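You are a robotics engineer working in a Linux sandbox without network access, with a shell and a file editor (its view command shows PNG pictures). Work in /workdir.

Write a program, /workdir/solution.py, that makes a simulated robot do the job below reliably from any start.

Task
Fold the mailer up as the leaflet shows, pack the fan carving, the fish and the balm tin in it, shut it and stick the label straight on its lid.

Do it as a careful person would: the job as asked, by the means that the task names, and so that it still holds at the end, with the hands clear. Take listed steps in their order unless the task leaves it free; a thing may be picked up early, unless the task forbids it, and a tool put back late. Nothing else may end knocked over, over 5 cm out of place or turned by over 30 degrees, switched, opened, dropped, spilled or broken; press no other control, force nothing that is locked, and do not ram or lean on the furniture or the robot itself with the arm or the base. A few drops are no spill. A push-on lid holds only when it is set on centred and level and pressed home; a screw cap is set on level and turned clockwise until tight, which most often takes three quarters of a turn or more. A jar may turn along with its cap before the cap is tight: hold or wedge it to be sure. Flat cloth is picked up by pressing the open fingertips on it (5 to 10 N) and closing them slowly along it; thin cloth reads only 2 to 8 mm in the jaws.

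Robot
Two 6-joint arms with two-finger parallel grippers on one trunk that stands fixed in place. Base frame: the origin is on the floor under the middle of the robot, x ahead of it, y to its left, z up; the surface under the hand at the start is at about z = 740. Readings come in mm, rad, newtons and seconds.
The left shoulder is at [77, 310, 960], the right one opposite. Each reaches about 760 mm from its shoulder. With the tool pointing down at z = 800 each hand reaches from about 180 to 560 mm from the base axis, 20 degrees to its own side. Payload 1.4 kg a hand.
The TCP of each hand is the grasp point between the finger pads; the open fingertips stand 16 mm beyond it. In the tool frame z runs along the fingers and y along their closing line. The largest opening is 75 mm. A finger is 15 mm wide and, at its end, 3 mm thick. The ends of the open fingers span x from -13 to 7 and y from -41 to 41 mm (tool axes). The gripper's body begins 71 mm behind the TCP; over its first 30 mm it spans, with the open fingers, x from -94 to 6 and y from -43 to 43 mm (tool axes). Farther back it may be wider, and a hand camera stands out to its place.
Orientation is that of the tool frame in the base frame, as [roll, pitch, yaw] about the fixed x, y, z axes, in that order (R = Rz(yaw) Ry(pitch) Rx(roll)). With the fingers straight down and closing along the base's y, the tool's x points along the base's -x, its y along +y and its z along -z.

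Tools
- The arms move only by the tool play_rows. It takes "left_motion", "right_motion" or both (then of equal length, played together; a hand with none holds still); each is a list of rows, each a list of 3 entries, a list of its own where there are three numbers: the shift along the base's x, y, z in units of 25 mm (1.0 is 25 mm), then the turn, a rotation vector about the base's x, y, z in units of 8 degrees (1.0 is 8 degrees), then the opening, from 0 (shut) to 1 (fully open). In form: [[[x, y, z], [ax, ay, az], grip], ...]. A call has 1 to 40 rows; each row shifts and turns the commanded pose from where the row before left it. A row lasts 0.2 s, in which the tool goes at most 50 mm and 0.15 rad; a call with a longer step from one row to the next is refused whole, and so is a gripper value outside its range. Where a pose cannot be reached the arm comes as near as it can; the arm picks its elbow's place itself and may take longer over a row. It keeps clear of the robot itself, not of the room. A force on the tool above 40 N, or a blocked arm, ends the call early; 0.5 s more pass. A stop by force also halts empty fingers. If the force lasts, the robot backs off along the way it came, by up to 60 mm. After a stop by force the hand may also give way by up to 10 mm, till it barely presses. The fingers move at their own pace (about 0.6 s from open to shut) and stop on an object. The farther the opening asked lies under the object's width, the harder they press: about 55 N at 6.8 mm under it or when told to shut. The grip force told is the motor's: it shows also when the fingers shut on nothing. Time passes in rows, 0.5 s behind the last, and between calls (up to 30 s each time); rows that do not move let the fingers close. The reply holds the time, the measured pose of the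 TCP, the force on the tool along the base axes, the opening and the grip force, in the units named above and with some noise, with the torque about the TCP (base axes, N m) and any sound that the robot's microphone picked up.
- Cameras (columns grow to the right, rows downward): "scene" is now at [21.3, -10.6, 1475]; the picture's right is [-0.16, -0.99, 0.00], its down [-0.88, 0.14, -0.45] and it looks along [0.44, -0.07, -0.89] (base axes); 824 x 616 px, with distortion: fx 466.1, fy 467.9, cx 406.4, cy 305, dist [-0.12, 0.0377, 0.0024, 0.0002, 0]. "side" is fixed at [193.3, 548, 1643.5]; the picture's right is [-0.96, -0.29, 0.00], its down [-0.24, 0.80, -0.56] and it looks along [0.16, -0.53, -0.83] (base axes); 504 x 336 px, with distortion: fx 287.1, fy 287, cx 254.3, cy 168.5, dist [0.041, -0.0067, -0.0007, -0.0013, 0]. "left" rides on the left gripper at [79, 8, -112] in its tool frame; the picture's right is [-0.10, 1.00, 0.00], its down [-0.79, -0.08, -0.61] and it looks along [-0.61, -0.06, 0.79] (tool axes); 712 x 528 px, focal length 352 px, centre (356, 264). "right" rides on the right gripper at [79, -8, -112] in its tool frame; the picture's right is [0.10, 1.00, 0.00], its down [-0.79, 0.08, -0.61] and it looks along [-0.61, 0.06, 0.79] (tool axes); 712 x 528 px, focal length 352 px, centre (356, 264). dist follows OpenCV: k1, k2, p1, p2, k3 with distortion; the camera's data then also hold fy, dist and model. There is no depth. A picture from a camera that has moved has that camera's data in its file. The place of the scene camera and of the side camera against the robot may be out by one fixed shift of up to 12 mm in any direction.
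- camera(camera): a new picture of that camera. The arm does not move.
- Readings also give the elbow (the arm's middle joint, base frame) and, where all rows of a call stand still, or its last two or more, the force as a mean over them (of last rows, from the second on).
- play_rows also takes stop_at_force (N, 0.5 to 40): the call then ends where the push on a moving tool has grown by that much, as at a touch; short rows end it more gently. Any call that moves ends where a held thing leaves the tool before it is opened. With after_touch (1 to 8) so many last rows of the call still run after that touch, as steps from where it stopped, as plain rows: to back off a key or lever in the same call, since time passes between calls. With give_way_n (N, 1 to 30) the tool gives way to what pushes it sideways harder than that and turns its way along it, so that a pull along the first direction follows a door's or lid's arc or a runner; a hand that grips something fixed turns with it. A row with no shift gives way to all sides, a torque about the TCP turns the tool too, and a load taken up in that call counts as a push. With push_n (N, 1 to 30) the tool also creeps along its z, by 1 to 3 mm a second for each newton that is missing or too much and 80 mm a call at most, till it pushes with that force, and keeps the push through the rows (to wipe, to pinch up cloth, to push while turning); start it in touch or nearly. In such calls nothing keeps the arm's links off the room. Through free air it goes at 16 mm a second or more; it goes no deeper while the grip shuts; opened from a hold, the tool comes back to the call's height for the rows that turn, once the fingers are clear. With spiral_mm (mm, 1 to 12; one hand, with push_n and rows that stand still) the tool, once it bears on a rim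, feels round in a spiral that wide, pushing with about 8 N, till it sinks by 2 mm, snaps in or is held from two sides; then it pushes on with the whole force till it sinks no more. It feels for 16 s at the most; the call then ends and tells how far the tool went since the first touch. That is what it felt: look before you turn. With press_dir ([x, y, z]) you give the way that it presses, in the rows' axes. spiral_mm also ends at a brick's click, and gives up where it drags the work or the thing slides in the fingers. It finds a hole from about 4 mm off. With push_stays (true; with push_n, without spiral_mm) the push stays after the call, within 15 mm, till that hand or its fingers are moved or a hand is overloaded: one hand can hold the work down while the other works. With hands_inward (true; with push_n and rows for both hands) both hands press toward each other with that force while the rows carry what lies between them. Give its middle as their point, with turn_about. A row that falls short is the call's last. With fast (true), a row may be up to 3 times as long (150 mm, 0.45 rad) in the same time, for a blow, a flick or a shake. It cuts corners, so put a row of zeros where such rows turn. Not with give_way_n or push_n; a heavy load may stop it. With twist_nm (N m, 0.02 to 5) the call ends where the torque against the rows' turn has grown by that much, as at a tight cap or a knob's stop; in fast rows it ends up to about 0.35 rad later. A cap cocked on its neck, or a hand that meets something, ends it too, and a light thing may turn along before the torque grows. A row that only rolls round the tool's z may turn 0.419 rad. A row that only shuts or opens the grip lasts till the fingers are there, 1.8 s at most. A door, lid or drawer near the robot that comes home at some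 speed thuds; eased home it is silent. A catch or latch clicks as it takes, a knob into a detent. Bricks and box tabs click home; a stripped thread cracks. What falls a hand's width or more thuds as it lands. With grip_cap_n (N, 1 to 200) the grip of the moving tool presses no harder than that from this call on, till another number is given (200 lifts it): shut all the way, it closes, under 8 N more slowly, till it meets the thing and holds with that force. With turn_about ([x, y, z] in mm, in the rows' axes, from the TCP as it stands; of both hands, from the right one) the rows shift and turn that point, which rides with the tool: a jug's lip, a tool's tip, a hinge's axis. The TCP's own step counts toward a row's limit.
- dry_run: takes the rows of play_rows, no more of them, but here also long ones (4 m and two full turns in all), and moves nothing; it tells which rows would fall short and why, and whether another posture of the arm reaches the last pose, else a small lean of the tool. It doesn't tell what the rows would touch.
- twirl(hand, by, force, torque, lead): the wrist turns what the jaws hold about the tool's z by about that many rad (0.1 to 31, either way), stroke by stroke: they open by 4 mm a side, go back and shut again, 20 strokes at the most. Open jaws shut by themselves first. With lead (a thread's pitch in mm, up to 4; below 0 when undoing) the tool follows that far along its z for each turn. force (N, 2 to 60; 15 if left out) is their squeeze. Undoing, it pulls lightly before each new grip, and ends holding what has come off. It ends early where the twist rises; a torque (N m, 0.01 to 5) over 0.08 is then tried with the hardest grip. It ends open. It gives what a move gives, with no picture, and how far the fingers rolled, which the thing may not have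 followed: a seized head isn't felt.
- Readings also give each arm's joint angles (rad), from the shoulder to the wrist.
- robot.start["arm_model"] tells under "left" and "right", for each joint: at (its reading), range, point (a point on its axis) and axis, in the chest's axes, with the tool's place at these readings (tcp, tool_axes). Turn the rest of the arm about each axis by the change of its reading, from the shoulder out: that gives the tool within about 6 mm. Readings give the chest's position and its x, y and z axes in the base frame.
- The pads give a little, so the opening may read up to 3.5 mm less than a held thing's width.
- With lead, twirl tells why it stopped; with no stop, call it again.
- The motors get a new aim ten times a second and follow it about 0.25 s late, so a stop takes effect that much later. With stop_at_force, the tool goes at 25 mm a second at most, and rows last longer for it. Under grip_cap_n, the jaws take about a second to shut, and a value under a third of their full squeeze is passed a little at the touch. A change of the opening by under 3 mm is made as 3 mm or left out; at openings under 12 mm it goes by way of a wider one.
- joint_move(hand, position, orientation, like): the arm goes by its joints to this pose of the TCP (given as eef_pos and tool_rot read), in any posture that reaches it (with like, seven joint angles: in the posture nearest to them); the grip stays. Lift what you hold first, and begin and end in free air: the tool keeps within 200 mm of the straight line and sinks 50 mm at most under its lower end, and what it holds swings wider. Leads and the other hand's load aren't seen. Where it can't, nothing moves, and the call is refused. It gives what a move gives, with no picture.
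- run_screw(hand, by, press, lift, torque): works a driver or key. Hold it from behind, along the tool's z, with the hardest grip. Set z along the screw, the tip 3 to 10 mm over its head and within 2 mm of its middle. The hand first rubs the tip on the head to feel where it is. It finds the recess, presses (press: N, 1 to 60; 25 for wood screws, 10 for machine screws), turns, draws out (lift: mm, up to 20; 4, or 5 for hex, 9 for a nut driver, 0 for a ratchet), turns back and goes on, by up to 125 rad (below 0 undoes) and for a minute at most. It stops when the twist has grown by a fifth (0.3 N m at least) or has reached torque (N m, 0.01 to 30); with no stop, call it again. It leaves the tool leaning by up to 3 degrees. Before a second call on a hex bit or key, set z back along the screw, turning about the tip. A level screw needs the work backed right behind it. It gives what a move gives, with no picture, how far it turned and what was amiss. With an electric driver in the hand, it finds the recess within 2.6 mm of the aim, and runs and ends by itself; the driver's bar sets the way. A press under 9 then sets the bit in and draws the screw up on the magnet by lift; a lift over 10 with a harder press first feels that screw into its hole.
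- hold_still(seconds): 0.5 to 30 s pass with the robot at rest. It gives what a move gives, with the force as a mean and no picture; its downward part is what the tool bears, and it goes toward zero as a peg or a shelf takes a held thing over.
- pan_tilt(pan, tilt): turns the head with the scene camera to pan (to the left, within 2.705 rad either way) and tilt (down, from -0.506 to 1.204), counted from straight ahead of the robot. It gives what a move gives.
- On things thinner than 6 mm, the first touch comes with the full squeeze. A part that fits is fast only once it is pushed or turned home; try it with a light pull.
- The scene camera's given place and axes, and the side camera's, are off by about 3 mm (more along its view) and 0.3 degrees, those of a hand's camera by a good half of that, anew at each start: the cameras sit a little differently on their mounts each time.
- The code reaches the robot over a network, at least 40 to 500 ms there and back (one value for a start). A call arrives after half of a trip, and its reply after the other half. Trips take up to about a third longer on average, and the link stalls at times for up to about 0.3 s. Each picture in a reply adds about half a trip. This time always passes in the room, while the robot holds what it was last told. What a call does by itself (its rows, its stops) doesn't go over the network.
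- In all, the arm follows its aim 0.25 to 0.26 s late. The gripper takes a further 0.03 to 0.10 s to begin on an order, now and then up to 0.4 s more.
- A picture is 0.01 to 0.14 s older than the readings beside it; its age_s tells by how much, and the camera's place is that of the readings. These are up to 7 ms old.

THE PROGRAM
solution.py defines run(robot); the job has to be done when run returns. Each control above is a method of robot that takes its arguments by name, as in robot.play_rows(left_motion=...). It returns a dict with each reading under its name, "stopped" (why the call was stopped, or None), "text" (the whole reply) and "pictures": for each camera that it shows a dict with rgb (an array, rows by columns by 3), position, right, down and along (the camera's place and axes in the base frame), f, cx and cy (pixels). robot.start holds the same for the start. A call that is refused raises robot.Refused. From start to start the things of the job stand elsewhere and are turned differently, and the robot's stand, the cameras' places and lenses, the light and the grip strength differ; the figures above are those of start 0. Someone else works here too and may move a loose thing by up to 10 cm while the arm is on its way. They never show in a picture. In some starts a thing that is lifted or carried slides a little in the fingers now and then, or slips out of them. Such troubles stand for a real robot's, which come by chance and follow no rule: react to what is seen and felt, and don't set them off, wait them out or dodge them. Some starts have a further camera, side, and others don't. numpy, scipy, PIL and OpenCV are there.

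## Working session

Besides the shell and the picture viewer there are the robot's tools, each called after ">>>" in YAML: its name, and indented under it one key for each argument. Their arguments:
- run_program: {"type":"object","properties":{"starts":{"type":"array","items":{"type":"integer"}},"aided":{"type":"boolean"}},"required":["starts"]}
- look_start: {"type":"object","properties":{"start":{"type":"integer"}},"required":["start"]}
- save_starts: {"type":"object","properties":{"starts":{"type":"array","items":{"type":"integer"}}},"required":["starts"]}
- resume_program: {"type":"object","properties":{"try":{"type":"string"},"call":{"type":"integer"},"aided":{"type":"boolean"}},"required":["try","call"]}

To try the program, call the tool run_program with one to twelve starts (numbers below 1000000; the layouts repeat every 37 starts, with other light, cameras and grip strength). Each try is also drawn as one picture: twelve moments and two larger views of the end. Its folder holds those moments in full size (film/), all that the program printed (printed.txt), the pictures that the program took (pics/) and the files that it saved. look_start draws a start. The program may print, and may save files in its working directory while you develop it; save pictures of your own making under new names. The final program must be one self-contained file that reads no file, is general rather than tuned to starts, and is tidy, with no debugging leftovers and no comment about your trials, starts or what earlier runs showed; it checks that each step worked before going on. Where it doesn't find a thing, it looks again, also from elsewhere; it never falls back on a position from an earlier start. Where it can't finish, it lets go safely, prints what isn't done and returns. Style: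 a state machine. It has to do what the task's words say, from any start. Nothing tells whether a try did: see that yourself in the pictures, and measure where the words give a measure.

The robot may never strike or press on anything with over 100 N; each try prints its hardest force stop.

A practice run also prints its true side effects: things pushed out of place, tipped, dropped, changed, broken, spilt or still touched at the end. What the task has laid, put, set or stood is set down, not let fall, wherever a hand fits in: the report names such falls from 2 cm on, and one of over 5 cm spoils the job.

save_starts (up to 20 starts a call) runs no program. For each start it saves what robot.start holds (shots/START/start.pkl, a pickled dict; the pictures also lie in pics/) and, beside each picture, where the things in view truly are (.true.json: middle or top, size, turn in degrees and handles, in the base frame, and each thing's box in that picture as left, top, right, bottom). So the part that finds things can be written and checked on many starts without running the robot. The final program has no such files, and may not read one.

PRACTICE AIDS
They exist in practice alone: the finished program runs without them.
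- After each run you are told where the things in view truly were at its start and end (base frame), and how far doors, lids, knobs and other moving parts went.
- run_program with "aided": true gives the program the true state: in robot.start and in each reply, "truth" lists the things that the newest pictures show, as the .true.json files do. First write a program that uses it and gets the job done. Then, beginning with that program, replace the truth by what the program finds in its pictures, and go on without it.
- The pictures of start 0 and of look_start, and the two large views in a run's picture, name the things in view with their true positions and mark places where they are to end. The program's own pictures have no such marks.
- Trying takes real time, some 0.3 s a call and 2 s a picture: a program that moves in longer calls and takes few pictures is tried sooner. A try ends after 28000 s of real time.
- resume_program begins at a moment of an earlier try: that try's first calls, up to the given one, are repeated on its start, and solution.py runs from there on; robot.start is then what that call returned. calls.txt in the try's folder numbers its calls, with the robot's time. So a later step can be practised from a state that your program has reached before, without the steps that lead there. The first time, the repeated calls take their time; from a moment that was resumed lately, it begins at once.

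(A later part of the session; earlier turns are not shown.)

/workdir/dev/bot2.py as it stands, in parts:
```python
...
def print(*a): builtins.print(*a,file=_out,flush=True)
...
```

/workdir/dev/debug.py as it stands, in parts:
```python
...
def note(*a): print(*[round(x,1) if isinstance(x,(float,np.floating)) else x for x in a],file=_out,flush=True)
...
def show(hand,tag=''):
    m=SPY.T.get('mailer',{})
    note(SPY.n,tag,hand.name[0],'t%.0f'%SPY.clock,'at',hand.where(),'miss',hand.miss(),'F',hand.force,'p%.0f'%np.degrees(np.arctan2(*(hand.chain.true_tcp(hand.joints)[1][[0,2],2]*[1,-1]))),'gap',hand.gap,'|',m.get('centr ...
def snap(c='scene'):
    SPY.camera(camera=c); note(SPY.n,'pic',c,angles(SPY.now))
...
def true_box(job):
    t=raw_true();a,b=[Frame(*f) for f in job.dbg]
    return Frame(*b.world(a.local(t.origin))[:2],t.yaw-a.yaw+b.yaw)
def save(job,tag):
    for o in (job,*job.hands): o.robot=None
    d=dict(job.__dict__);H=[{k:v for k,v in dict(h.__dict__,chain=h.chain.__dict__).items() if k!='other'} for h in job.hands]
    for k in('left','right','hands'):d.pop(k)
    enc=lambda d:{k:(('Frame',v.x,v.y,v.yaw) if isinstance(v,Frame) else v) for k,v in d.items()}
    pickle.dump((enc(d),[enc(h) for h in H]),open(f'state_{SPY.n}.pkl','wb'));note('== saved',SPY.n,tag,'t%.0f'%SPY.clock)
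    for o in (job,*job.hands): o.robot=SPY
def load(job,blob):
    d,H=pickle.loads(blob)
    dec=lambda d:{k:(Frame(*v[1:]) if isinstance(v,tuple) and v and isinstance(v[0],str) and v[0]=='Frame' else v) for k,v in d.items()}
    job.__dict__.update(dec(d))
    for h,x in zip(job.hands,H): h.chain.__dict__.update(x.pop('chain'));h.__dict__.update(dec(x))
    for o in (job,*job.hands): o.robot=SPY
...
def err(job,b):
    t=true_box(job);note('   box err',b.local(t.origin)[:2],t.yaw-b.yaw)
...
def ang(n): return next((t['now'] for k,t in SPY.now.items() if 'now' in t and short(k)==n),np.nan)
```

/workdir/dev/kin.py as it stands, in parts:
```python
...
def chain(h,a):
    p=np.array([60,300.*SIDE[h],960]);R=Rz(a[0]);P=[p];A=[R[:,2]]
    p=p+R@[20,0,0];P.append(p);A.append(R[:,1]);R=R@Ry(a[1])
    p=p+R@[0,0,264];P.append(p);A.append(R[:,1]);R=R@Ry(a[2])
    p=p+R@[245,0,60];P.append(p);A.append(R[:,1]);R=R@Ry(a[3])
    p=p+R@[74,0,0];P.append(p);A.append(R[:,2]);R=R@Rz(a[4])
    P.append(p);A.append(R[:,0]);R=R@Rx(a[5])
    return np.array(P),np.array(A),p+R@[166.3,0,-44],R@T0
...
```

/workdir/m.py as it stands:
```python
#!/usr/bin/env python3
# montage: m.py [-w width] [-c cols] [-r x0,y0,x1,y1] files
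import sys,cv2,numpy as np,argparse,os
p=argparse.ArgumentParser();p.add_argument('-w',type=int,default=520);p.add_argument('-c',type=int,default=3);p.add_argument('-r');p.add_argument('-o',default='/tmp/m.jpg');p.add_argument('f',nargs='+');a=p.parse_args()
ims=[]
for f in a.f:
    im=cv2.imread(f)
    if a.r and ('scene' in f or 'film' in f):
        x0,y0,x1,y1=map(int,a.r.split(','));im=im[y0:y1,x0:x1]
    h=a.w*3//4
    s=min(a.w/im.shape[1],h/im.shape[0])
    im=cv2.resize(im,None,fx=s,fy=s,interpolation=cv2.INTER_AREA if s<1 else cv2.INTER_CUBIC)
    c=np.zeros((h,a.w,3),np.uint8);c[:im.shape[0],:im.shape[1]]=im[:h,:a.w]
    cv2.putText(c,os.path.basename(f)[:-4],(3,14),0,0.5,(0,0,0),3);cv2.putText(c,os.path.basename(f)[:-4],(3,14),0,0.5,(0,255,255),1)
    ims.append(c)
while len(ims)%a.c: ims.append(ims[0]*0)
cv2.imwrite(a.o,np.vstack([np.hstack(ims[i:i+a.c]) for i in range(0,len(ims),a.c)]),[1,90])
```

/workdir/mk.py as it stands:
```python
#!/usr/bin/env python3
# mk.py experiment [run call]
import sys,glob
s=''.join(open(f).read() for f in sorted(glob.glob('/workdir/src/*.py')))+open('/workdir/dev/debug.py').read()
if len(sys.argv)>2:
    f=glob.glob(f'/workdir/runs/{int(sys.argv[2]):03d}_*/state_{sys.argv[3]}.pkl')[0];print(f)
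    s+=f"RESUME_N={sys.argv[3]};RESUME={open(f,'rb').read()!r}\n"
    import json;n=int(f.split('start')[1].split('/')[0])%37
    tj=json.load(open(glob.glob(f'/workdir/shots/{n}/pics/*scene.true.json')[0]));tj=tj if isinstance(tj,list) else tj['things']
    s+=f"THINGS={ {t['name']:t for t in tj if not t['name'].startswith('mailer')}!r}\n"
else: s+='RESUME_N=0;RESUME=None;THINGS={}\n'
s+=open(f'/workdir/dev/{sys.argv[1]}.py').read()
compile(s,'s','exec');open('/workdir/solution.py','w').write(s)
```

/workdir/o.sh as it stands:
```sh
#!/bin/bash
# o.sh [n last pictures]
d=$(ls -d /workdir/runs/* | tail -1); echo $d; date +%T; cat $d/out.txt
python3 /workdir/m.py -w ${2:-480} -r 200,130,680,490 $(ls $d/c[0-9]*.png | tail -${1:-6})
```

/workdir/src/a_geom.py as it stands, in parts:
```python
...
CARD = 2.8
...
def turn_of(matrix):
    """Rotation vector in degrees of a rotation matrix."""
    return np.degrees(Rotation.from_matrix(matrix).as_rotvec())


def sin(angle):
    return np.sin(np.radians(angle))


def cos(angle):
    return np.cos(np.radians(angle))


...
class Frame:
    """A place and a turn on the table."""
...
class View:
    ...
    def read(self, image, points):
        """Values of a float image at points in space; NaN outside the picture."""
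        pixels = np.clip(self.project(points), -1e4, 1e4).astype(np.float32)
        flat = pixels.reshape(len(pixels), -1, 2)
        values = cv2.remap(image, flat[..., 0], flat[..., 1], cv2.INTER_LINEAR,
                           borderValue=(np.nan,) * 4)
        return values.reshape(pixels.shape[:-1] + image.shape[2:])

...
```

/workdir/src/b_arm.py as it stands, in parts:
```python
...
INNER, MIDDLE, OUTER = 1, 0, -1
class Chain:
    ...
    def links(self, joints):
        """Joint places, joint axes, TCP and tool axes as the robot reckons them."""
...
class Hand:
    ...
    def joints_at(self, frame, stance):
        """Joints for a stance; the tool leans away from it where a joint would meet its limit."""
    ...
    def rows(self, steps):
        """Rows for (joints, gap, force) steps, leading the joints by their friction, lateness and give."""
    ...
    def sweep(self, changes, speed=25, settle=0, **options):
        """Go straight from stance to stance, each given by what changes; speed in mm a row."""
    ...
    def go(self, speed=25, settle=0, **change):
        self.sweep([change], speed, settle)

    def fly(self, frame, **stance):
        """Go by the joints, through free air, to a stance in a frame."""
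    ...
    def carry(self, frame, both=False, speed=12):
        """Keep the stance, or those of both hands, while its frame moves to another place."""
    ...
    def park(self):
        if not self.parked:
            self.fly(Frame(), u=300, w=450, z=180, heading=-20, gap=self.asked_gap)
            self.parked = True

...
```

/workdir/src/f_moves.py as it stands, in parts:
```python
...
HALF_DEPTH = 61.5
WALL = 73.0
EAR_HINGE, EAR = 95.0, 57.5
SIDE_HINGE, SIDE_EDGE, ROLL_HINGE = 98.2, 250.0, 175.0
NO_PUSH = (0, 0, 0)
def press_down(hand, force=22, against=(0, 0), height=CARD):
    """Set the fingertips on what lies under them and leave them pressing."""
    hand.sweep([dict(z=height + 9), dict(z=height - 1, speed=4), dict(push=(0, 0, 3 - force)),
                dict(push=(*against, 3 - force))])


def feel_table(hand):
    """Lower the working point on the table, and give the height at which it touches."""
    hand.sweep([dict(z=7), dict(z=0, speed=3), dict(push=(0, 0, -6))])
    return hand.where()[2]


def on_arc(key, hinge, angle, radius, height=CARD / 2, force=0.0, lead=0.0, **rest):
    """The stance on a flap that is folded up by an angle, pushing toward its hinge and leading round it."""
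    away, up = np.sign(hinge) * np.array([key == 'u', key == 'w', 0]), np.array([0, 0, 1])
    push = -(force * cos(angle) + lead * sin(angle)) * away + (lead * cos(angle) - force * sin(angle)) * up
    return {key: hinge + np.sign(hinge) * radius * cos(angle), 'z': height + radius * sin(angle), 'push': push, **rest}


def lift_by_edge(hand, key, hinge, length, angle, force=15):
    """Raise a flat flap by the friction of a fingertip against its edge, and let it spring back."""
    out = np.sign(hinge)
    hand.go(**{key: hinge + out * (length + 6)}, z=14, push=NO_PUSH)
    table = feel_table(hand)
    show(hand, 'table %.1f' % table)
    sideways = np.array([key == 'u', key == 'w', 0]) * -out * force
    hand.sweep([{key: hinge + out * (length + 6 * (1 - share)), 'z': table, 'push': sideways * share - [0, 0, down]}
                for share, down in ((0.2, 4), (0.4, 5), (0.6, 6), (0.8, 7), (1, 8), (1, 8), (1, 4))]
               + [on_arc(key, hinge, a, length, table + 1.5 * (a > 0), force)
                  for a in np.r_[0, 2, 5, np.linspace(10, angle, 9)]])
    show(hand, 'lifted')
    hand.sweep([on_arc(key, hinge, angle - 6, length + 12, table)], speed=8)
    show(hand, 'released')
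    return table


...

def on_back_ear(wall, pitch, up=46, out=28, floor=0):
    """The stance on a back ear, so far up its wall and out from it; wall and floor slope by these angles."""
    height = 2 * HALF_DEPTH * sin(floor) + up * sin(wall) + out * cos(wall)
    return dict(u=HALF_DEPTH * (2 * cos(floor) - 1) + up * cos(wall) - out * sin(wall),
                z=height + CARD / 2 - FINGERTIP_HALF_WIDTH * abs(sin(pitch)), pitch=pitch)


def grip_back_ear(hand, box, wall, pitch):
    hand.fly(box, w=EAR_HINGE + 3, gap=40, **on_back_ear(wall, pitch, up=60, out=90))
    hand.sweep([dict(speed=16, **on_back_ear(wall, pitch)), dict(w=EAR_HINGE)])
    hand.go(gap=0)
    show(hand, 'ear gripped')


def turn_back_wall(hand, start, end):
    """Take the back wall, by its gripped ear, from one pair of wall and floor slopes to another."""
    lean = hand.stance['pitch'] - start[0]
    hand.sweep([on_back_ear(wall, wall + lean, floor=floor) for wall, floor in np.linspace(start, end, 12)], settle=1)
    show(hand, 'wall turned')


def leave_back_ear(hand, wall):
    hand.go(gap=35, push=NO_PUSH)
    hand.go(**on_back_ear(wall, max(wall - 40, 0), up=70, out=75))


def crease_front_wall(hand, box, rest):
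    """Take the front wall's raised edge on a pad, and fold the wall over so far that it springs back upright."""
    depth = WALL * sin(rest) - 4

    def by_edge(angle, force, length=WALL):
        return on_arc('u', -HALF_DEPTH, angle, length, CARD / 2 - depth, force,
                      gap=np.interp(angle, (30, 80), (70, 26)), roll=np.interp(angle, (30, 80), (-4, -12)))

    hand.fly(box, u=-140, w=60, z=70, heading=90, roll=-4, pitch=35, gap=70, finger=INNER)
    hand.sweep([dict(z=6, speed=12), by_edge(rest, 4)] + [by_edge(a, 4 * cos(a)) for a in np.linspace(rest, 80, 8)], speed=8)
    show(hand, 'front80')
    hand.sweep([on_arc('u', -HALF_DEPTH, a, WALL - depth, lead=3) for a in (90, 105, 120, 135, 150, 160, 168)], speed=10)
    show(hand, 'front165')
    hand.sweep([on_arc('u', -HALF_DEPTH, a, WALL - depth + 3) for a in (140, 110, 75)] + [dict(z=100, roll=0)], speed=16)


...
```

```bash
cd /workdir && ./o.sh 6
```

```text
/workdir/runs/034_start28
11:02:33
199 hold l t240 at [35.2 20.5  0.8] miss [-2.8  0.5 -1. ] F [-2.6  7.1 20. ] p1 gap 30.0 | [347.0, -111.0, 741.0] -90.0 0 B=38 Lbe=83 F=18 Rfe=1 Rbe=85 Lt=6 Lfe=1
203 front80 r t247 at [-94.8  63.6  49.8] miss [-20.7   3.6  -4.9] F [-9.7 -0.8  2.2] p7 gap 26.6 | [350.0, -113.0, 741.0] -89.0 0 B=37 Rfe=1 F=59 Lbe=83 Rbe=85 Lfe=1 Lt=6
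  STOP 205 stopped in row 12 (right hand): the force on the tool passed its limit at 48 N (the readings are from after the stop); the commanded pose is now the measured one
x(job),18);show(R,'front done');show(L);snap();err(job,b)
    ~~~~~~~~~~~~~~~~~^^^^^^^^^^^^^^^^^^^^
  File "solution.py", line 606, in crease_front_wall
    hand.sweep([on_arc('u', -HALF_DEPTH, a, WALL - depth, lead=3) for a in (90, 105, 120, 135, 150, 160, 168)], speed=10)
    ~~~~~~~~~~^^^^^^^^^^^^^^^^^^^^^^^^^^^^^^^^^^^^^^^^^^^^^^^^^^^^^^^^^^^^^^^^^^^^^^^^^^^^^^^^^^^^^^^^^^^^^^^^^^^^^^^^^^^
  File "solution.py", line 284, in sweep
    self.play(steps + steps[-1:] * settle, **options)
    ~~~~~~~~~^^^^^^^^^^^^^^^^^^^^^^^^^^^^^^^^^^^^^^^^
  File "solution.py", line 792, in play
    _play(h,steps,other,**o)
    ~~~~~^^^^^^^^^^^^^^^^^^^
  File "solution.py", line 268, in play
    raise Failed(reply['stopped'])
<run_path>.Failed: stopped in row 12 (right hand): the force on the tool passed its limit at 48 N (the readings are from after the stop); the commanded pose is now the measured one

206 pic scene B=37 F=135 Rfe=-4 Lbe=83 Rbe=85 Lfe=-4 Rt=4 Lt=6
```

View /tmp/m.jpg

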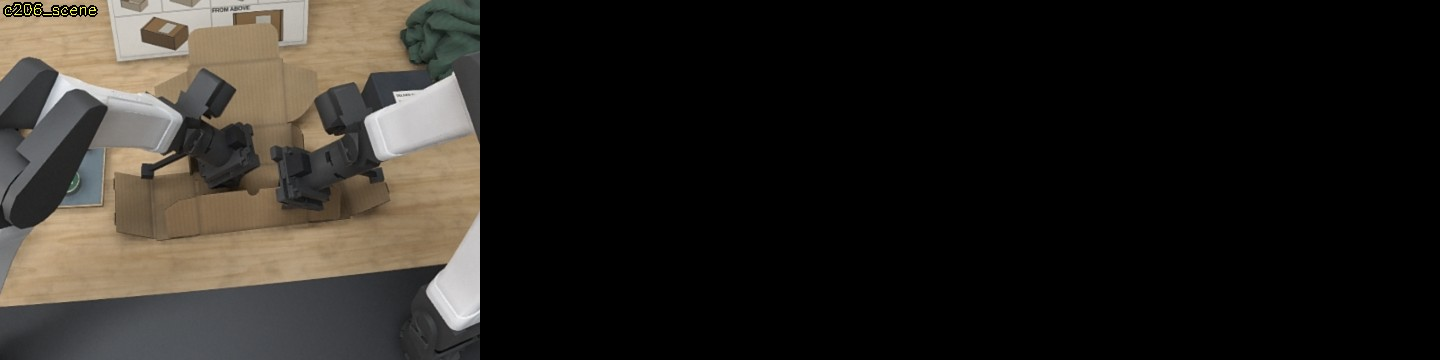

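```bash
cd /workdir && grep -ho " [FB]=1[0-9][0-9]" runs/*/out.txt runs/*/printed.txt | sort | uniq -c; grep -l " [FB]=1[0-9][0-9]" runs/*/out.txt runs/*/printed.txt; python3 - <<'E'
import pickle,cv2
L=pickle.load(open('runs/034_start28/log.pkl','rb'))
for n,k,rep in L[-2:]:
    print(n,rep['text'][:900]); print([(t['name'],t.get('now'),t.get('pivot')) for t in rep['truth']])
im=cv2.imread('runs/034_start28/film.png');cv2.imwrite('/tmp/a.png',im[600:])
E
```

```text
      1  F=135
runs/034_start28/out.txt
205 clock: 250.2
left_eef_pos: [385.6, -75.4, 754.8]
left_tool_rot: [-3.07, 0.663, 1.651]
left_wrist_force: [-1.6, 2.7, 6.1]
left_moment: [0.0, -0.18, 0.1]
left_finger_gap: 30.0
left_finger_force: 0.0
left_joint angles: [0.747, 0.855, 0.0, 1.614, 0.195, 1.084, -0.649]
left_elbow: [220.9, 151.1, 1132.9]
right_eef_pos: [327.4, -173.7, 787.0]
right_tool_rot: [-3.026, 0.7, -1.569]
right_wrist_force: [-1.2, -0.4, 5.4]
right_moment: [-0.08, 0.09, 0.02]
right_finger_gap: 38.5
right_finger_force: 6.4
right_joint angles: [0.211, 0.243, 0.0, 2.513, 0.075, 0.925, -1.213]
right_elbow: [141.0, -282.0, 1216.1]
right joints allow a turn about the tool's z of: [3.491, -0.698]
chest position: [-0.1, 0.0, 960.1]
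chest axes: [[1.0, 0.0, 0.0002], [0.0, 1.0, -0.0001], [-0.0002, 0.0001, 1.0]]
head pan, tilt: [-0.099, 1.08]
stops so far: 1, the hardest at 48 N
stopped in row 12 (right hand): the force on the tool 
[('mailer', None, None), ('fan carving', None, None), ('mailer inside', None, None), ('fish', None, None), ('balm tin', None, None), ('label', None, None), ('mailer back wall', 36.9, [412.0, -111.0, 741.0]), ('mailer front wall', 137.8, [289.0, -114.0, 741.0]), ('mailer right front ear', -10.2, [318.0, -209.0, 767.0]), ('mailer left back ear', 83.0, [439.0, -16.0, 764.0]), ('mailer right outer wall', 0.1, [352.0, -211.0, 741.0]), ('mailer right back ear', 85.3, [444.0, -206.0, 764.0]), ('mailer left outer wall', 0.0, [348.0, -15.0, 741.0]), ('mailer left front ear', -10.2, [314.0, -19.0, 767.0]), ('mailer right wall top', 3.6, [354.0, -284.0, 742.0]), ('mailer left wall top', 6.0, [346.0, 58.0, 742.0])]
206 taken
[('mailer', None, None), ('fan carving', None, None), ('mailer inside', None, None), ('fish', None, None), ('balm tin', None, None), ('label', None, None), ('mailer back wall', 36.9, [412.0, -111.0, 741.0]), ('mailer front wall', 134.7, [289.0, -114.0, 741.0]), ('mailer right front ear', -3.7, [317.0, -209.0, 768.0]), ('mailer left back ear', 83.0, [439.0, -16.0, 764.0]), ('mailer right outer wall', 0.1, [352.0, -211.0, 741.0]), ('mailer right back ear', 85.3, [444.0, -206.0, 764.0]), ('mailer left outer wall', 0.0, [348.0, -15.0, 741.0]), ('mailer left front ear', -3.7, [313.0, -19.0, 768.0]), ('mailer right wall top', 3.6, [354.0, -284.0, 742.0]), ('mailer left wall top', 6.0, [346.0, 58.0, 742.0])]
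```

View /tmp/a.png

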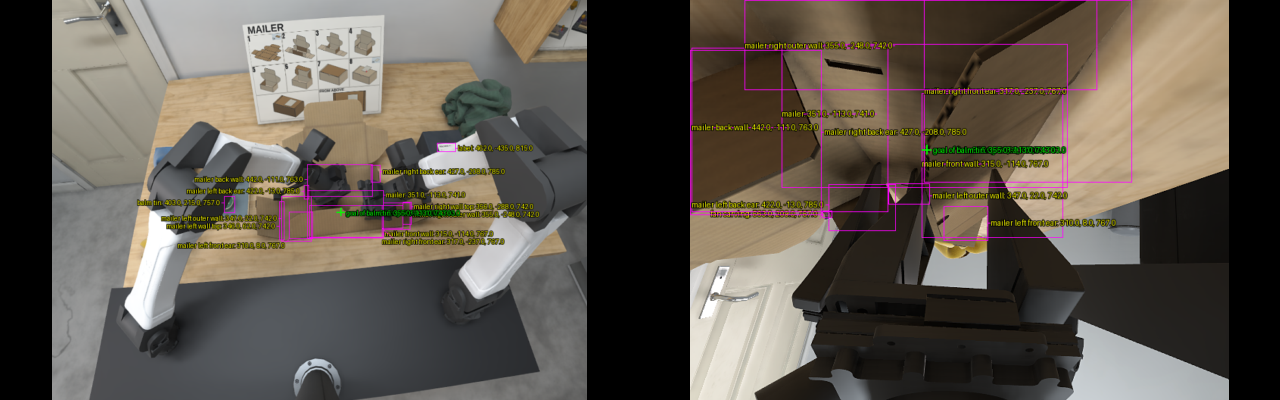

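```bash
cd /workdir && python3 - <<'E'
s=open('src/f_moves.py').read()
a=s.index('def lift_by_edge');b=s.index('def on_back_ear')
s=s[:a]+'''def lift_by_edge(hand, hinge, length, angle, force=14):
    """Raise a flat flap by the friction of a fingertip against its edge, and let it spring back."""
    hand.go(w=hinge + length + 6, z=14, push=NO_PUSH)
    table = feel_table(hand)
    show(hand, 'table %.1f' % table)
    hand.sweep([dict(w=hinge + length + 6 * (1 - share), z=table, push=(0, -force * share, -down))
                for share, down in ((0.2, 4), (0.4, 5), (0.6, 5), (0.8, 6), (1, 6), (1, 7), (1, 7), (1, 4))]
               + [on_arc('w', hinge, a, length, table + 1.5 * (a > 0), force)
                  for a in np.r_[0, 2, 5, np.linspace(10, angle, 9)]])
    show(hand, 'lifted')
    hand.sweep([on_arc('w', hinge, angle - 6, length + 12, table)], speed=8)
    show(hand, 'released')
    return table


def start_side(hand, box):
    """Bend a side's inner wall up so far that a finger gets under it."""
    hand.fly(box, u=0, w=250, z=90, roll=4, gap=70, finger=OUTER)
    lift_by_edge(hand, ROLL_HINGE, SIDE_EDGE - ROLL_HINGE, 85)


def crease_ear(hand, box, u):
    """Fold an ear over on its flat wall, so far that it springs back to upright."""
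    hand.fly(box, u=u, w=160, z=80, roll=4, gap=60, finger=OUTER)
    table = lift_by_edge(hand, EAR_HINGE, EAR, 68)
    hand.sweep([dict(w=160, z=50, roll=15, gap=30), dict(w=158, z=table + 4, roll=22),
                dict(w=140, z=table + 6, speed=8), dict(w=128, z=16, speed=8), dict(w=112, z=28, speed=8),
                dict(w=95, z=38, speed=8)])
    show(hand, 'ear90')
    hand.sweep([on_arc('w', EAR_HINGE, a, 41, roll=25, gap=20) for a in (115, 140, 154, 162)], speed=10)
    show(hand, 'ear165')
    hand.sweep([on_arc('w', EAR_HINGE, a, 44) for a in (130, 100, 75)] + [dict(z=90, w=130, roll=10)], speed=16)


'''+s[b:]
s=s.replace("def on_back_ear(wall, pitch, up=46, out=28, floor=0):","def on_back_ear(wall, pitch, up=37, out=30, floor=0):")
a=s.index('def crease_front_wall')
s=s[:a]+'''def raise_front_wall(hand, rest):
    """Take the front wall's raised edge on a pad, push the wall upright and pinch it."""
    depth = WALL * sin(rest) - 6

    def by_edge(angle, force):
        return on_arc('u', -HALF_DEPTH, angle, WALL, CARD / 2 - depth + np.interp(angle, (rest, 70), (0, 5)), force,
                      gap=np.interp(angle, (30, 85), (70, 20)), roll=0)

    hand.sweep([dict(u=-141, gap=70, finger=INNER, speed=25), dict(z=7, speed=14), by_edge(rest, 3)]
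               + [by_edge(a, 3 * cos(a)) for a in np.linspace(rest, 90, 9)], speed=8)
    show(hand, 'front90')
    hand.sweep([dict(u=-HALF_DEPTH + 2, finger=MIDDLE, gap=12), dict(z=40, roll=-1)], speed=8)
    hand.go(gap=0)
    show(hand, 'front pinched')
'''
open('src/f_moves.py','w').write(s)
E
cat > dev/x6.py <<'E'
def experiment(job):
    L,R=job.hands;b=true_box(job)
    for H,W in ((R,L),(L,R)):
        H.fly(b,u=-10,w=48,z=90,heading=85,pitch=30,gap=74)
        press_down(H,20,(0,-4));show(H,'hold')
        crease_ear(W,true_box(job),-88);show(W,'ear done');err(job,b)
        H.sweep([dict(push=NO_PUSH),dict(z=90),dict(w=120)]);b=true_box(job)
    R.go(w=180,z=130,heading=20,pitch=0);snap()
    save(job,'ears')
E
./mk.py x6 24 144
```

```text
/workdir/runs/024_start28/state_144.pkl
```

>>> resume_program:
  try: "024_start28"
  call: 144
  aided: true

```text
start 28: the program ran to its end; ended at 211 s after 28 calls; force stops 0; side effects: parcel is still touched; picture: runs/035_start28/film.png
truly, at the start (base frame, mm): mailer middle [341.0, -122.0, 741.0], turned -86.0 degrees; fan carving middle [563.0, 209.0, 757.0], turned -92.0 degrees; mailer inside top [345.0, -122.0, 743.0], turned -86.0 degrees; fish middle [483.0, 213.0, 757.0], turned -92.0 degrees; balm tin middle [403.0, 215.0, 757.0], turned -92.0 degrees; label middle [462.0, -435.0, 815.0], turned -90.0 degrees; mailer front wall middle [243.0, -130.0, 741.0], turned to 0.0 degrees (shut 90.0, open 0.0); mailer back wall middle [439.0, -115.0, 741.0], turned to -0.0 degrees (shut 90.0, open 0.0); mailer right outer wall middle [351.0, -257.0, 741.0], turned to 0.0 degrees (shut 90.0, open 0.0); mailer left outer wall middle [331.0, 12.0, 741.0], turned to 0.0 degrees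 (shut 90.0, open 0.0); yellow duster middle [308.0, 366.0, 758.0], its own corners [[218.0, 404.0, 741.0], [199.0, 359.0, 741.0], [398.0, 365.0, 741.0], [348.0, 435.0, 743.0]], 31% lying open; mailer right front ear middle [253.0, -252.0, 741.0], turned to -0.0 degrees (shut 90.0, open 0.0); mailer left front ear middle [235.0, -7.0, 741.0], turned to -0.0 degrees (shut 90.0, open 0.0); mailer right back ear middle [446.0, -238.0, 741.0], turned to 0.0 degrees (shut 90.0, open 0.0); mailer left back ear middle [428.0, 7.0, 741.0], turned to 0.0 degrees (shut 90.0, open 0.0); mailer right wall top middle [354.0, -297.0, 741.0], turned to 0.0 degrees (shut 90.0, open 0.0)
truly, at the end (base frame, mm): mailer middle [305.0, -125.0, 741.0], turned -93.0 degrees; fan carving middle [563.0, 209.0, 757.0], turned -92.0 degrees; mailer inside top [309.0, -125.0, 743.0], turned -93.0 degrees; fish middle [483.0, 213.0, 757.0], turned -92.0 degrees; balm tin middle [403.0, 215.0, 757.0], turned -92.0 degrees; label middle [462.0, -435.0, 815.0], turned -90.0 degrees; mailer left outer wall middle [312.0, 10.0, 742.0], turned to 0.1 degrees (shut 90.0, open 0.0); mailer left front ear middle [213.0, -22.0, 769.0], turned to 83.0 degrees (shut 90.0, open 0.0); mailer right outer wall middle [299.0, -260.0, 742.0], turned to 0.0 degrees (shut 90.0, open 0.0); mailer front wall middle [207.0, -120.0, 742.0], turned to 0.0 degrees (shut 90.0, open 0.0); mailer right inner wall middle [295.0, -331.0, 765.0], turned to 35.4 degrees (shut 90.0, open 0.0); mailer left back ear middle [406.0, -31.0, 769.0], turned to 83.0 degrees (shut 90.0, open 0.0); mailer right wall top middle [297.0, -299.0, 742.0], turned to 3.6 degrees (shut 90.0, open 0.0); mailer left wall top middle [313.0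, 50.0, 742.0], turned to 6.0 degrees (shut 90.0, open 0.0); mailer back wall middle [403.0, -129.0, 741.0], turned to 0.0 degrees (shut 90.0, open 0.0); mailer right back ear middle [397.0, -226.0, 769.0], turned to 85.3 degrees (shut 90.0, open 0.0)
truly, parts that move: mailer front wall turns from 90 (shut) to 0 (open) degrees: 0 at the start, 0 to 0.5 on the way, 0 at the end; mailer back wall turns from 90 (shut) to 0 (open) degrees: -0 at the start, -0 to -0 on the way, 0 at the end; mailer right outer wall turns from 90 (shut) to 0 (open) degrees: 0 at the start, 0 to 0 on the way, 0 at the end; mailer left outer wall turns from 90 (shut) to 0 (open) degrees: 0 at the start, 0 to 0.1 on the way, 0.1 at the end; mailer right front ear turns from 90 (shut) to 0 (open) degrees: -0 at the start, -0 to -0 on the way, 0 at the end; mailer left front ear turns from 90 (shut) to 0 (open) degrees: -0 at the start, -0 to 162.8 on the way, 83 at the end; mailer right back ear turns from 90 (shut) to 0 (open) degrees: 0 at the start, 0 to 85.3 on the way, 85.3 at the end; mailer left back ear turns from 90 (shut) to 0 (open) degrees: 0 at the start, 0 to 83 on the way, 83 at the end
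```

```bash
cd /workdir && ./o.sh 6
```

```text
/workdir/runs/035_start28
11:06:34
148 hold r t182 at [-12.8  48.9   1.3] miss [-2.8  0.9 -0.5] F [-1.9 -7.8 28.9] p4 gap 73.6 | [305.0, -125.0, 741.0] -93.0 0 Lbe=83 Rbe=85 Rt=4 Li=32 Lt=6
154 table -0.0 l t188 at [-87.1 159.8  -0. ] miss [ 0.9  1.3 -0. ] F [-0.7  0.3 11.2] p-0 gap 59.6 | [305.0, -125.0, 741.0] -93.0 0 Lt=6 Rbe=85 Li=32 Rt=4
156 lifted l t193 at [-87.4 122.2  50.5] miss [ 0.6  5.7 -4.3] F [-2.   7.8  3.9] p0 gap 59.9 | [305.0, -125.0, 741.0] -93.0 0 Lfe=59 Rbe=85 Rt=4 Lt=6 Li=32
158 released l t194 at [-86.3 129.3  60.1] miss [ 1.7  1.7 -1.3] F [ 2.8 -4.1 -0.6] p0 gap 59.6 | [305.0, -125.0, 741.0] -93.0 0 Lfe=26 Rbe=85 Rt=4 Lt=6 Li=32
160 ear90 l t198 at [-87.7  99.5  37.1] miss [ 0.3  4.5 -0.9] F [-2.3  3.7 -0.1] p-1 gap 30.3 | [305.0, -125.0, 741.0] -93.0 0 Lfe=81 Rbe=85 Rt=4 Lt=6 Li=32
162 ear165 l t200 at [-87.9  57.1  15.3] miss [0.1 1.1 1.2] F [-2.6  4.2  2. ] p-2 gap 19.6 | [305.0, -125.0, 741.0] -93.0 0 Lfe=163 Rbe=85 Rt=4 Ri=35 Lt=6
164 ear done l t202 at [-86.2 127.6  91.4] miss [ 1.8 -2.4  1.4] F [ 0.5 -1.  -1.7] p0 gap 19.6 | [305.0, -125.0, 741.0] -93.0 0 Lfe=83 Rbe=85 Rt=4 Lt=6 Li=32
   box err [0.2 0.2] 0.2
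170 hold l t211 at [-11.   48.4   1.7] miss [-1.   0.4 -0.1] F [-4.5  8.9 21.9] p1 gap 74.0 | [305.0, -125.0, 741.0] -93.0 0 Lfe=83 Ri=35 Lbe=83 Rt=4 Lt=6 Rbe=85
^^^^^^^^^^^^^^^^^
  File "solution.py", line 556, in crease_ear
    hand.fly(box, u=u, w=160, z=80, roll=4, gap=60, finger=OUTER)
    ~~~~~~~~^^^^^^^^^^^^^^^^^^^^^^^^^^^^^^^^^^^^^^^^^^^^^^^^^^^^^
  File "solution.py", line 296, in fly
    self.play([(start + way * share, stance['gap'], np.zeros(3)) for share in shares])
    ~~~~~~~~~^^^^^^^^^^^^^^^^^^^^^^^^^^^^^^^^^^^^^^^^^^^^^^^^^^^^^^^^^^^^^^^^^^^^^^^^^
  File "solution.py", line 780, in play
    _play(h,steps,other,**o)
    ~~~~~^^^^^^^^^^^^^^^^^^^
  File "solution.py", line 260, in play
    raise Failed('a move is out of reach: ' + trial)
<run_path>.Failed: a move is out of reach: right hand would fall short: row 11, 12, 13, 14, 15 (row 11: the arm would meet the robot's body; short by 4.0 mm and 0.105 rad; no clear posture reaches the last pose from here; it does with the tool turned by [-0.262, 0.035, 0.0] rad about the base axes)

172 pic scene Lfe=83 Ri=35 Lbe=83 Rt=4 Lt=6 Rbe=85
```

```bash
cd /workdir && cat > dev/x8.py <<'E'
def ok(H,**st):
    st={**H.PLAIN,**st};j=H.joints_at(Frame(),st);old=H.command;rows=[]
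    for s in (0.5,1):
        new=H.chain.links(H.wanted+(j-H.wanted)*s)[2:]
        rows.append([list((new[0]-old[0])/25),list(turn_of(new[1]@old[1].T)/8),st['gap']/75]);old=new
    t=SPY.dry_run(**{H.name+'_motion':rows})['text']
    return 'short by' not in t
def minx(H,**st):
    lo,hi=140,400
    while hi-lo>5:
        m=(lo+hi)/2
        if ok(H,u=m,**st): hi=m
        else: lo=m
    return int(hi)
def experiment(job):
    L,R=job.hands;job.park();R.fly(Frame(),u=330,w=220,z=120)
    W=(340,310,280,250,220,190,150,100,30);note(W)
    for z,roll,pitch,head in ((80,4,0,0),(0,4,0,0),(55,4,0,0),(5,22,0,0),(55,4,-10,0),(0,4,-10,0),(80,4,-20,0),(0,4,-20,0),(55,4,0,20),(55,4,0,-20)):
        note(z,roll,pitch,head,[minx(R,w=w,z=z,roll=roll,pitch=pitch,heading=head,gap=60,finger=OUTER) for w in W])
    for z,pitch in ((40,56),(40,50),(140,56),(55,20),(55,35)):
        note(z,pitch,[minx(R,w=w,z=z,pitch=pitch) for w in W])
E
./mk.py x8
```

```text
(no output)
```

>>> run_program:
  starts: [28]
  aided: true

```text
start 28: the program ran to its end; ended at 97 s after 816 calls; force stops 0; side effects: none; picture: runs/036_start28/film.png
truly, at the start (base frame, mm): mailer middle [341.0, -122.0, 741.0], turned -86.0 degrees; fan carving middle [563.0, 209.0, 757.0], turned -92.0 degrees; mailer inside top [345.0, -122.0, 743.0], turned -86.0 degrees; fish middle [483.0, 213.0, 757.0], turned -92.0 degrees; balm tin middle [403.0, 215.0, 757.0], turned -92.0 degrees; label middle [462.0, -435.0, 815.0], turned -90.0 degrees; mailer front wall middle [243.0, -130.0, 741.0], turned to 0.0 degrees (shut 90.0, open 0.0); mailer back wall middle [439.0, -115.0, 741.0], turned to -0.0 degrees (shut 90.0, open 0.0); mailer right outer wall middle [351.0,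 -257.0, 741.0], turned to 0.0 degrees (shut 90.0, open 0.0); mailer left outer wall middle [331.0, 12.0, 741.0], turned to 0.0 degrees (shut 90.0, open 0.0); yellow duster middle [308.0, 366.0, 758.0], its own corners [[218.0, 404.0, 741.0], [199.0, 359.0, 741.0], [398.0, 365.0, 741.0], [348.0, 435.0, 743.0]], 31% lying open; mailer right front ear middle [253.0, -252.0, 741.0], turned to -0.0 degrees (shut 90.0, open 0.0); mailer left front ear middle [235.0, -7.0, 741.0], turned to -0.0 degrees (shut 90.0, open 0.0); mailer right back ear middle [446.0, -238.0, 741.0], turned to 0.0 degrees (shut 90.0, open 0.0); mailer left back ear middle [428.0, 7.0, 741.0], turned to 0.0 degrees (shut 90.0, open 0.0); mailer right wall top middle [354.0, -297.0, 741.0], turned to 0.0 degrees (shut 90.0, open 0.0)
truly, at the end (base frame, mm): mailer middle [341.0, -122.0, 741.0], turned -86.0 degrees; fan carving middle [563.0, 209.0, 757.0], turned -92.0 degrees; mailer inside top [345.0, -122.0, 743.0], turned -86.0 degrees; fish middle [483.0, 213.0, 757.0], turned -92.0 degrees; balm tin middle [403.0, 215.0, 757.0], turned -92.0 degrees; label middle [462.0, -435.0, 815.0], turned -90.0 degrees; mailer right outer wall middle [351.0, -257.0, 741.0], turned to 0.0 degrees (shut 90.0, open 0.0); mailer right wall top middle [354.0, -297.0, 741.0], turned to 0.0 degrees (shut 90.0, open 0.0); mailer right front ear middle [253.0, -252.0, 741.0], turned to -0.0 degrees (shut 90.0, open 0.0); mailer right back ear middle [446.0, -238.0, 741.0], turned to 0.0 degrees (shut 90.0, open 0.0); mailer right inner wall middle [357.0, -336.0, 741.0], turned to 0.0 degrees (shut 90.0, open 0.0); mailer front wall middle [243.0, -130.0, 741.0], turned to 0.0 degrees (shut 90.0, open 0.0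); yellow duster middle [308.0, 366.0, 758.0], its own corners [[218.0, 404.0, 741.0], [199.0, 359.0, 741.0], [398.0, 365.0, 741.0], [348.0, 435.0, 743.0]], 31% lying open; mailer back wall middle [439.0, -115.0, 741.0], turned to -0.0 degrees (shut 90.0, open 0.0); mailer right lid wing middle [543.0, -222.0, 741.0], turned to 0.0 degrees (shut 90.0, open 0.0); mailer left outer wall middle [331.0, 12.0, 741.0], turned to 0.0 degrees (shut 90.0, open 0.0)
truly, parts that move: mailer front wall turns from 90 (shut) to 0 (open) degrees: 0 at the start, 0 to 0 on the way, 0 at the end; mailer back wall turns from 90 (shut) to 0 (open) degrees: -0 at the start, -0 to -0 on the way, -0 at the end; mailer right outer wall turns from 90 (shut) to 0 (open) degrees: 0 at the start, 0 to 0 on the way, 0 at the end; mailer left outer wall turns from 90 (shut) to 0 (open) degrees: 0 at the start, 0 to 0 on the way, 0 at the end; mailer right front ear turns from 90 (shut) to 0 (open) degrees: -0 at the start, -0 to -0 on the way, -0 at the end; mailer left front ear turns from 90 (shut) to 0 (open) degrees: -0 at the start, -0 to -0 on the way, -0 at the end; mailer right back ear turns from 90 (shut) to 0 (open) degrees: 0 at the start, 0 to 0 on the way, 0 at the end; mailer left back ear turns from 90 (shut) to 0 (open) degrees: 0 at the start, 0 to 0 on the way, 0 at the end
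```

```bash
cd /workdir && ./o.sh 6
```

```text
/workdir/runs/036_start28
11:11:51
(340, 310, 280, 250, 220, 190, 150, 100, 30)
80 4 0 0 [229, 229, 225, 200, 172, 172, 172, 172, 172]
0 4 0 0 [209, 205, 205, 200, 192, 172, 172, 172, 172]
55 4 0 0 [221, 225, 221, 192, 172, 172, 172, 172, 172]
5 22 0 0 [196, 205, 209, 205, 200, 200, 172, 172, 172]
55 4 -10 0 [200, 205, 196, 176, 172, 172, 172, 172, 172]
0 4 -10 0 [176, 176, 172, 168, 164, 164, 164, 164, 164]
80 4 -20 0 [180, 180, 172, 172, 172, 172, 172, 172, 172]
0 4 -20 0 [156, 156, 156, 156, 156, 156, 156, 156, 156]
55 4 0 20 [188, 217, 225, 217, 196, 184, 188, 188, 184]
55 4 0 -20 [217, 213, 176, 168, 168, 168, 168, 168, 168]
40 56 [343, 347, 347, 339, 339, 339, 339, 339, 339]
40 50 [339, 339, 339, 335, 335, 335, 339, 339, 339]
140 56 [282, 290, 290, 278, 265, 257, 144, 148, 156]
55 20 [241, 249, 245, 237, 229, 213, 192, 192, 192]
55 35 [330, 330, 330, 326, 322, 322, 330, 330, 330]ls: cannot access '/workdir/runs/036_start28/c[0-9]*.png': No such file or directory
usage: m.py [-h] [-w W] [-c C] [-r R] [-o O] f [f ...]
m.py: error: the following arguments are required: f
```

```bash
cd /workdir && sed -i 's/hand.fly(box, u=u, w=160, z=80, roll=4, gap=60, finger=OUTER)/hand.fly(box, u=u, w=160, z=80, roll=4, pitch=-14 * (u < 0), gap=60, finger=OUTER)/' src/f_moves.py && sed -i 's/-88/-84/' dev/x6.py && cat >> dev/x6.py <<'E'
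    b=true_box(job)
    grip_back_ear(L,b,0,6)
    turn_back_wall(L,(0,0),(20,2))
    g=Frame(345,b.y+10,0);L.carry(g);show(L,'moved');err(job,g)
    turn_back_wall(L,(20,2),(40,1));err(job,g)
    grip_back_ear(R,true_box(job),40,7);leave_back_ear(L,40);L.go(w=170,u=0,z=150,pitch=10)
    g=Frame(372,b.y+15,0);R.carry(g);show(R,'moved');err(job,g)
    save(job,'relay');b=true_box(job)
    L.fly(b,u=-102,w=35,z=100,heading=90,pitch=15,gap=30);press_down(L,12);show(L,'hold')
    turn_back_wall(R,(40,1),(84,54));show(L);snap();turn_back_wall(R,(84,54),(55,22))
    L.sweep([dict(push=NO_PUSH),dict(z=50)])
    turn_back_wall(R,(55,22),(45,0));err(job,g)
    save(job,'tilted');L.frame=true_box(job)
    raise_front_wall(L,ang('F'));snap()
    save(job,'pinched')
    turn_back_wall(R,(45,0),(88,0));snap()
    R.go(push=(-3,0,-8));show(R,'pin')
    L.go(gap=40);show(L,'open');L.go(z=110);show(R);snap()
    save(job,'pinned')
E
./mk.py x6 24 144
```

```text
/workdir/runs/024_start28/state_144.pkl
```

>>> resume_program:
  try: "024_start28"
  call: 144
  aided: true

```text
start 28: the program ran to its end; ended at 300 s after 103 calls; force stops 0; side effects: parcel right back ear is still touched; picture: runs/037_start28/film.png
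truly, at the start (base frame, mm): mailer middle [341.0, -122.0, 741.0], turned -86.0 degrees; fan carving middle [563.0, 209.0, 757.0], turned -92.0 degrees; mailer inside top [345.0, -122.0, 743.0], turned -86.0 degrees; fish middle [483.0, 213.0, 757.0], turned -92.0 degrees; balm tin middle [403.0, 215.0, 757.0], turned -92.0 degrees; label middle [462.0, -435.0, 815.0], turned -90.0 degrees; mailer front wall middle [243.0, -130.0, 741.0], turned to 0.0 degrees (shut 90.0, open 0.0); mailer back wall middle [439.0, -115.0, 741.0], turned to -0.0 degrees (shut 90.0, open 0.0); mailer right outer wall middle [351.0, -257.0, 741.0], turned to 0.0 degrees (shut 90.0, open 0.0); mailer left outer wall middle [331.0, 12.0, 741.0], turned to 0.0 degrees (shut 90.0, open 0.0); yellow duster middle [308.0, 366.0, 758.0], its own corners [[218.0, 404.0, 741.0], [199.0, 359.0, 741.0], [398.0, 365.0, 741.0], [348.0, 435.0, 743.0]], 31% lying open; mailer right front ear middle [253.0, -252.0, 741.0], turned to -0.0 degrees (shut 90.0, open 0.0); mailer left front ear middle [235.0, -7.0, 741.0], turned to -0.0 degrees (shut 90.0, open 0.0); mailer right back ear middle [446.0, -238.0, 741.0], turned to 0.0 degrees (shut 90.0, open 0.0); mailer left back ear middle [428.0, 7.0, 741.0], turned to 0.0 degrees (shut 90.0, open 0.0); mailer right wall top middle [354.0, -297.0, 741.0], turned to 0.0 degrees (shut 90.0, open 0.0)
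truly, at the end (base frame, mm): mailer middle [370.0, -106.0, 741.0], turned -93.0 degrees; fan carving middle [563.0, 209.0, 757.0], turned -92.0 degrees; mailer inside top [374.0, -106.0, 743.0], turned -93.0 degrees; fish middle [483.0, 213.0, 757.0], turned -92.0 degrees; balm tin middle [403.0, 215.0, 757.0], turned -92.0 degrees; label middle [462.0, -435.0, 815.0], turned -90.0 degrees; mailer right back ear middle [401.0, -204.0, 778.0], turned to 87.3 degrees (shut 90.0, open 0.0); mailer right outer wall middle [364.0, -241.0, 742.0], turned to 0.1 degrees (shut 90.0, open 0.0); mailer right wall top middle [363.0, -281.0, 742.0], turned to 3.6 degrees (shut 90.0, open 0.0); mailer right front ear middle [282.0, -200.0, 780.0], turned to 84.3 degrees (shut 90.0, open 0.0); mailer right lid wing middle [432.0, -223.0, 874.0], turned to 0.1 degrees (shut 90.0, open 0.0); mailer left front ear middle [291.0, -4.0, 780.0], turned to 83.1 degrees (shut 90.0, open 0.0); mailer back wall middle [433.0, -109.0, 778.0], turned to 87.7 degrees (shut 90.0, open 0.0); mailer right inner wall middle [361.0, -312.0, 765.0], turned to 34.9 degrees (shut 90.0, open 0.0); mailer front wall middle [275.0, -102.0, 755.0], turned to 21.6 degrees (shut 90.0, open 0.0); mailer lid middle [437.0, -109.0, 874.0], turned to -0.2 degrees (shut 90.0, open 0.0)
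truly, parts that move: mailer front wall turns from 90 (shut) to 0 (open) degrees: 0 at the start, 0 to 50.7 on the way, 21.6 at the end; mailer back wall turns from 90 (shut) to 0 (open) degrees: -0 at the start, -0 to 87.7 on the way, 87.7 at the end; mailer right outer wall turns from 90 (shut) to 0 (open) degrees: 0 at the start, 0 to 0.3 on the way, 0.1 at the end; mailer left outer wall turns from 90 (shut) to 0 (open) degrees: 0 at the start, 0 to 0.7 on the way, 0 at the end; mailer right front ear turns from 90 (shut) to 0 (open) degrees: -0 at the start, -0 to 165.2 on the way, 84.3 at the end; mailer left front ear turns from 90 (shut) to 0 (open) degrees: -0 at the start, -0 to 163.5 on the way, 83.1 at the end; mailer right back ear turns from 90 (shut) to 0 (open) degrees: 0 at the start, 0 to 90.9 on the way, 87.3 at the end; mailer left back ear turns from 90 (shut) to 0 (open) degrees: 0 at the start, 0 to 89.9 on the way, 82.9 at the end
```

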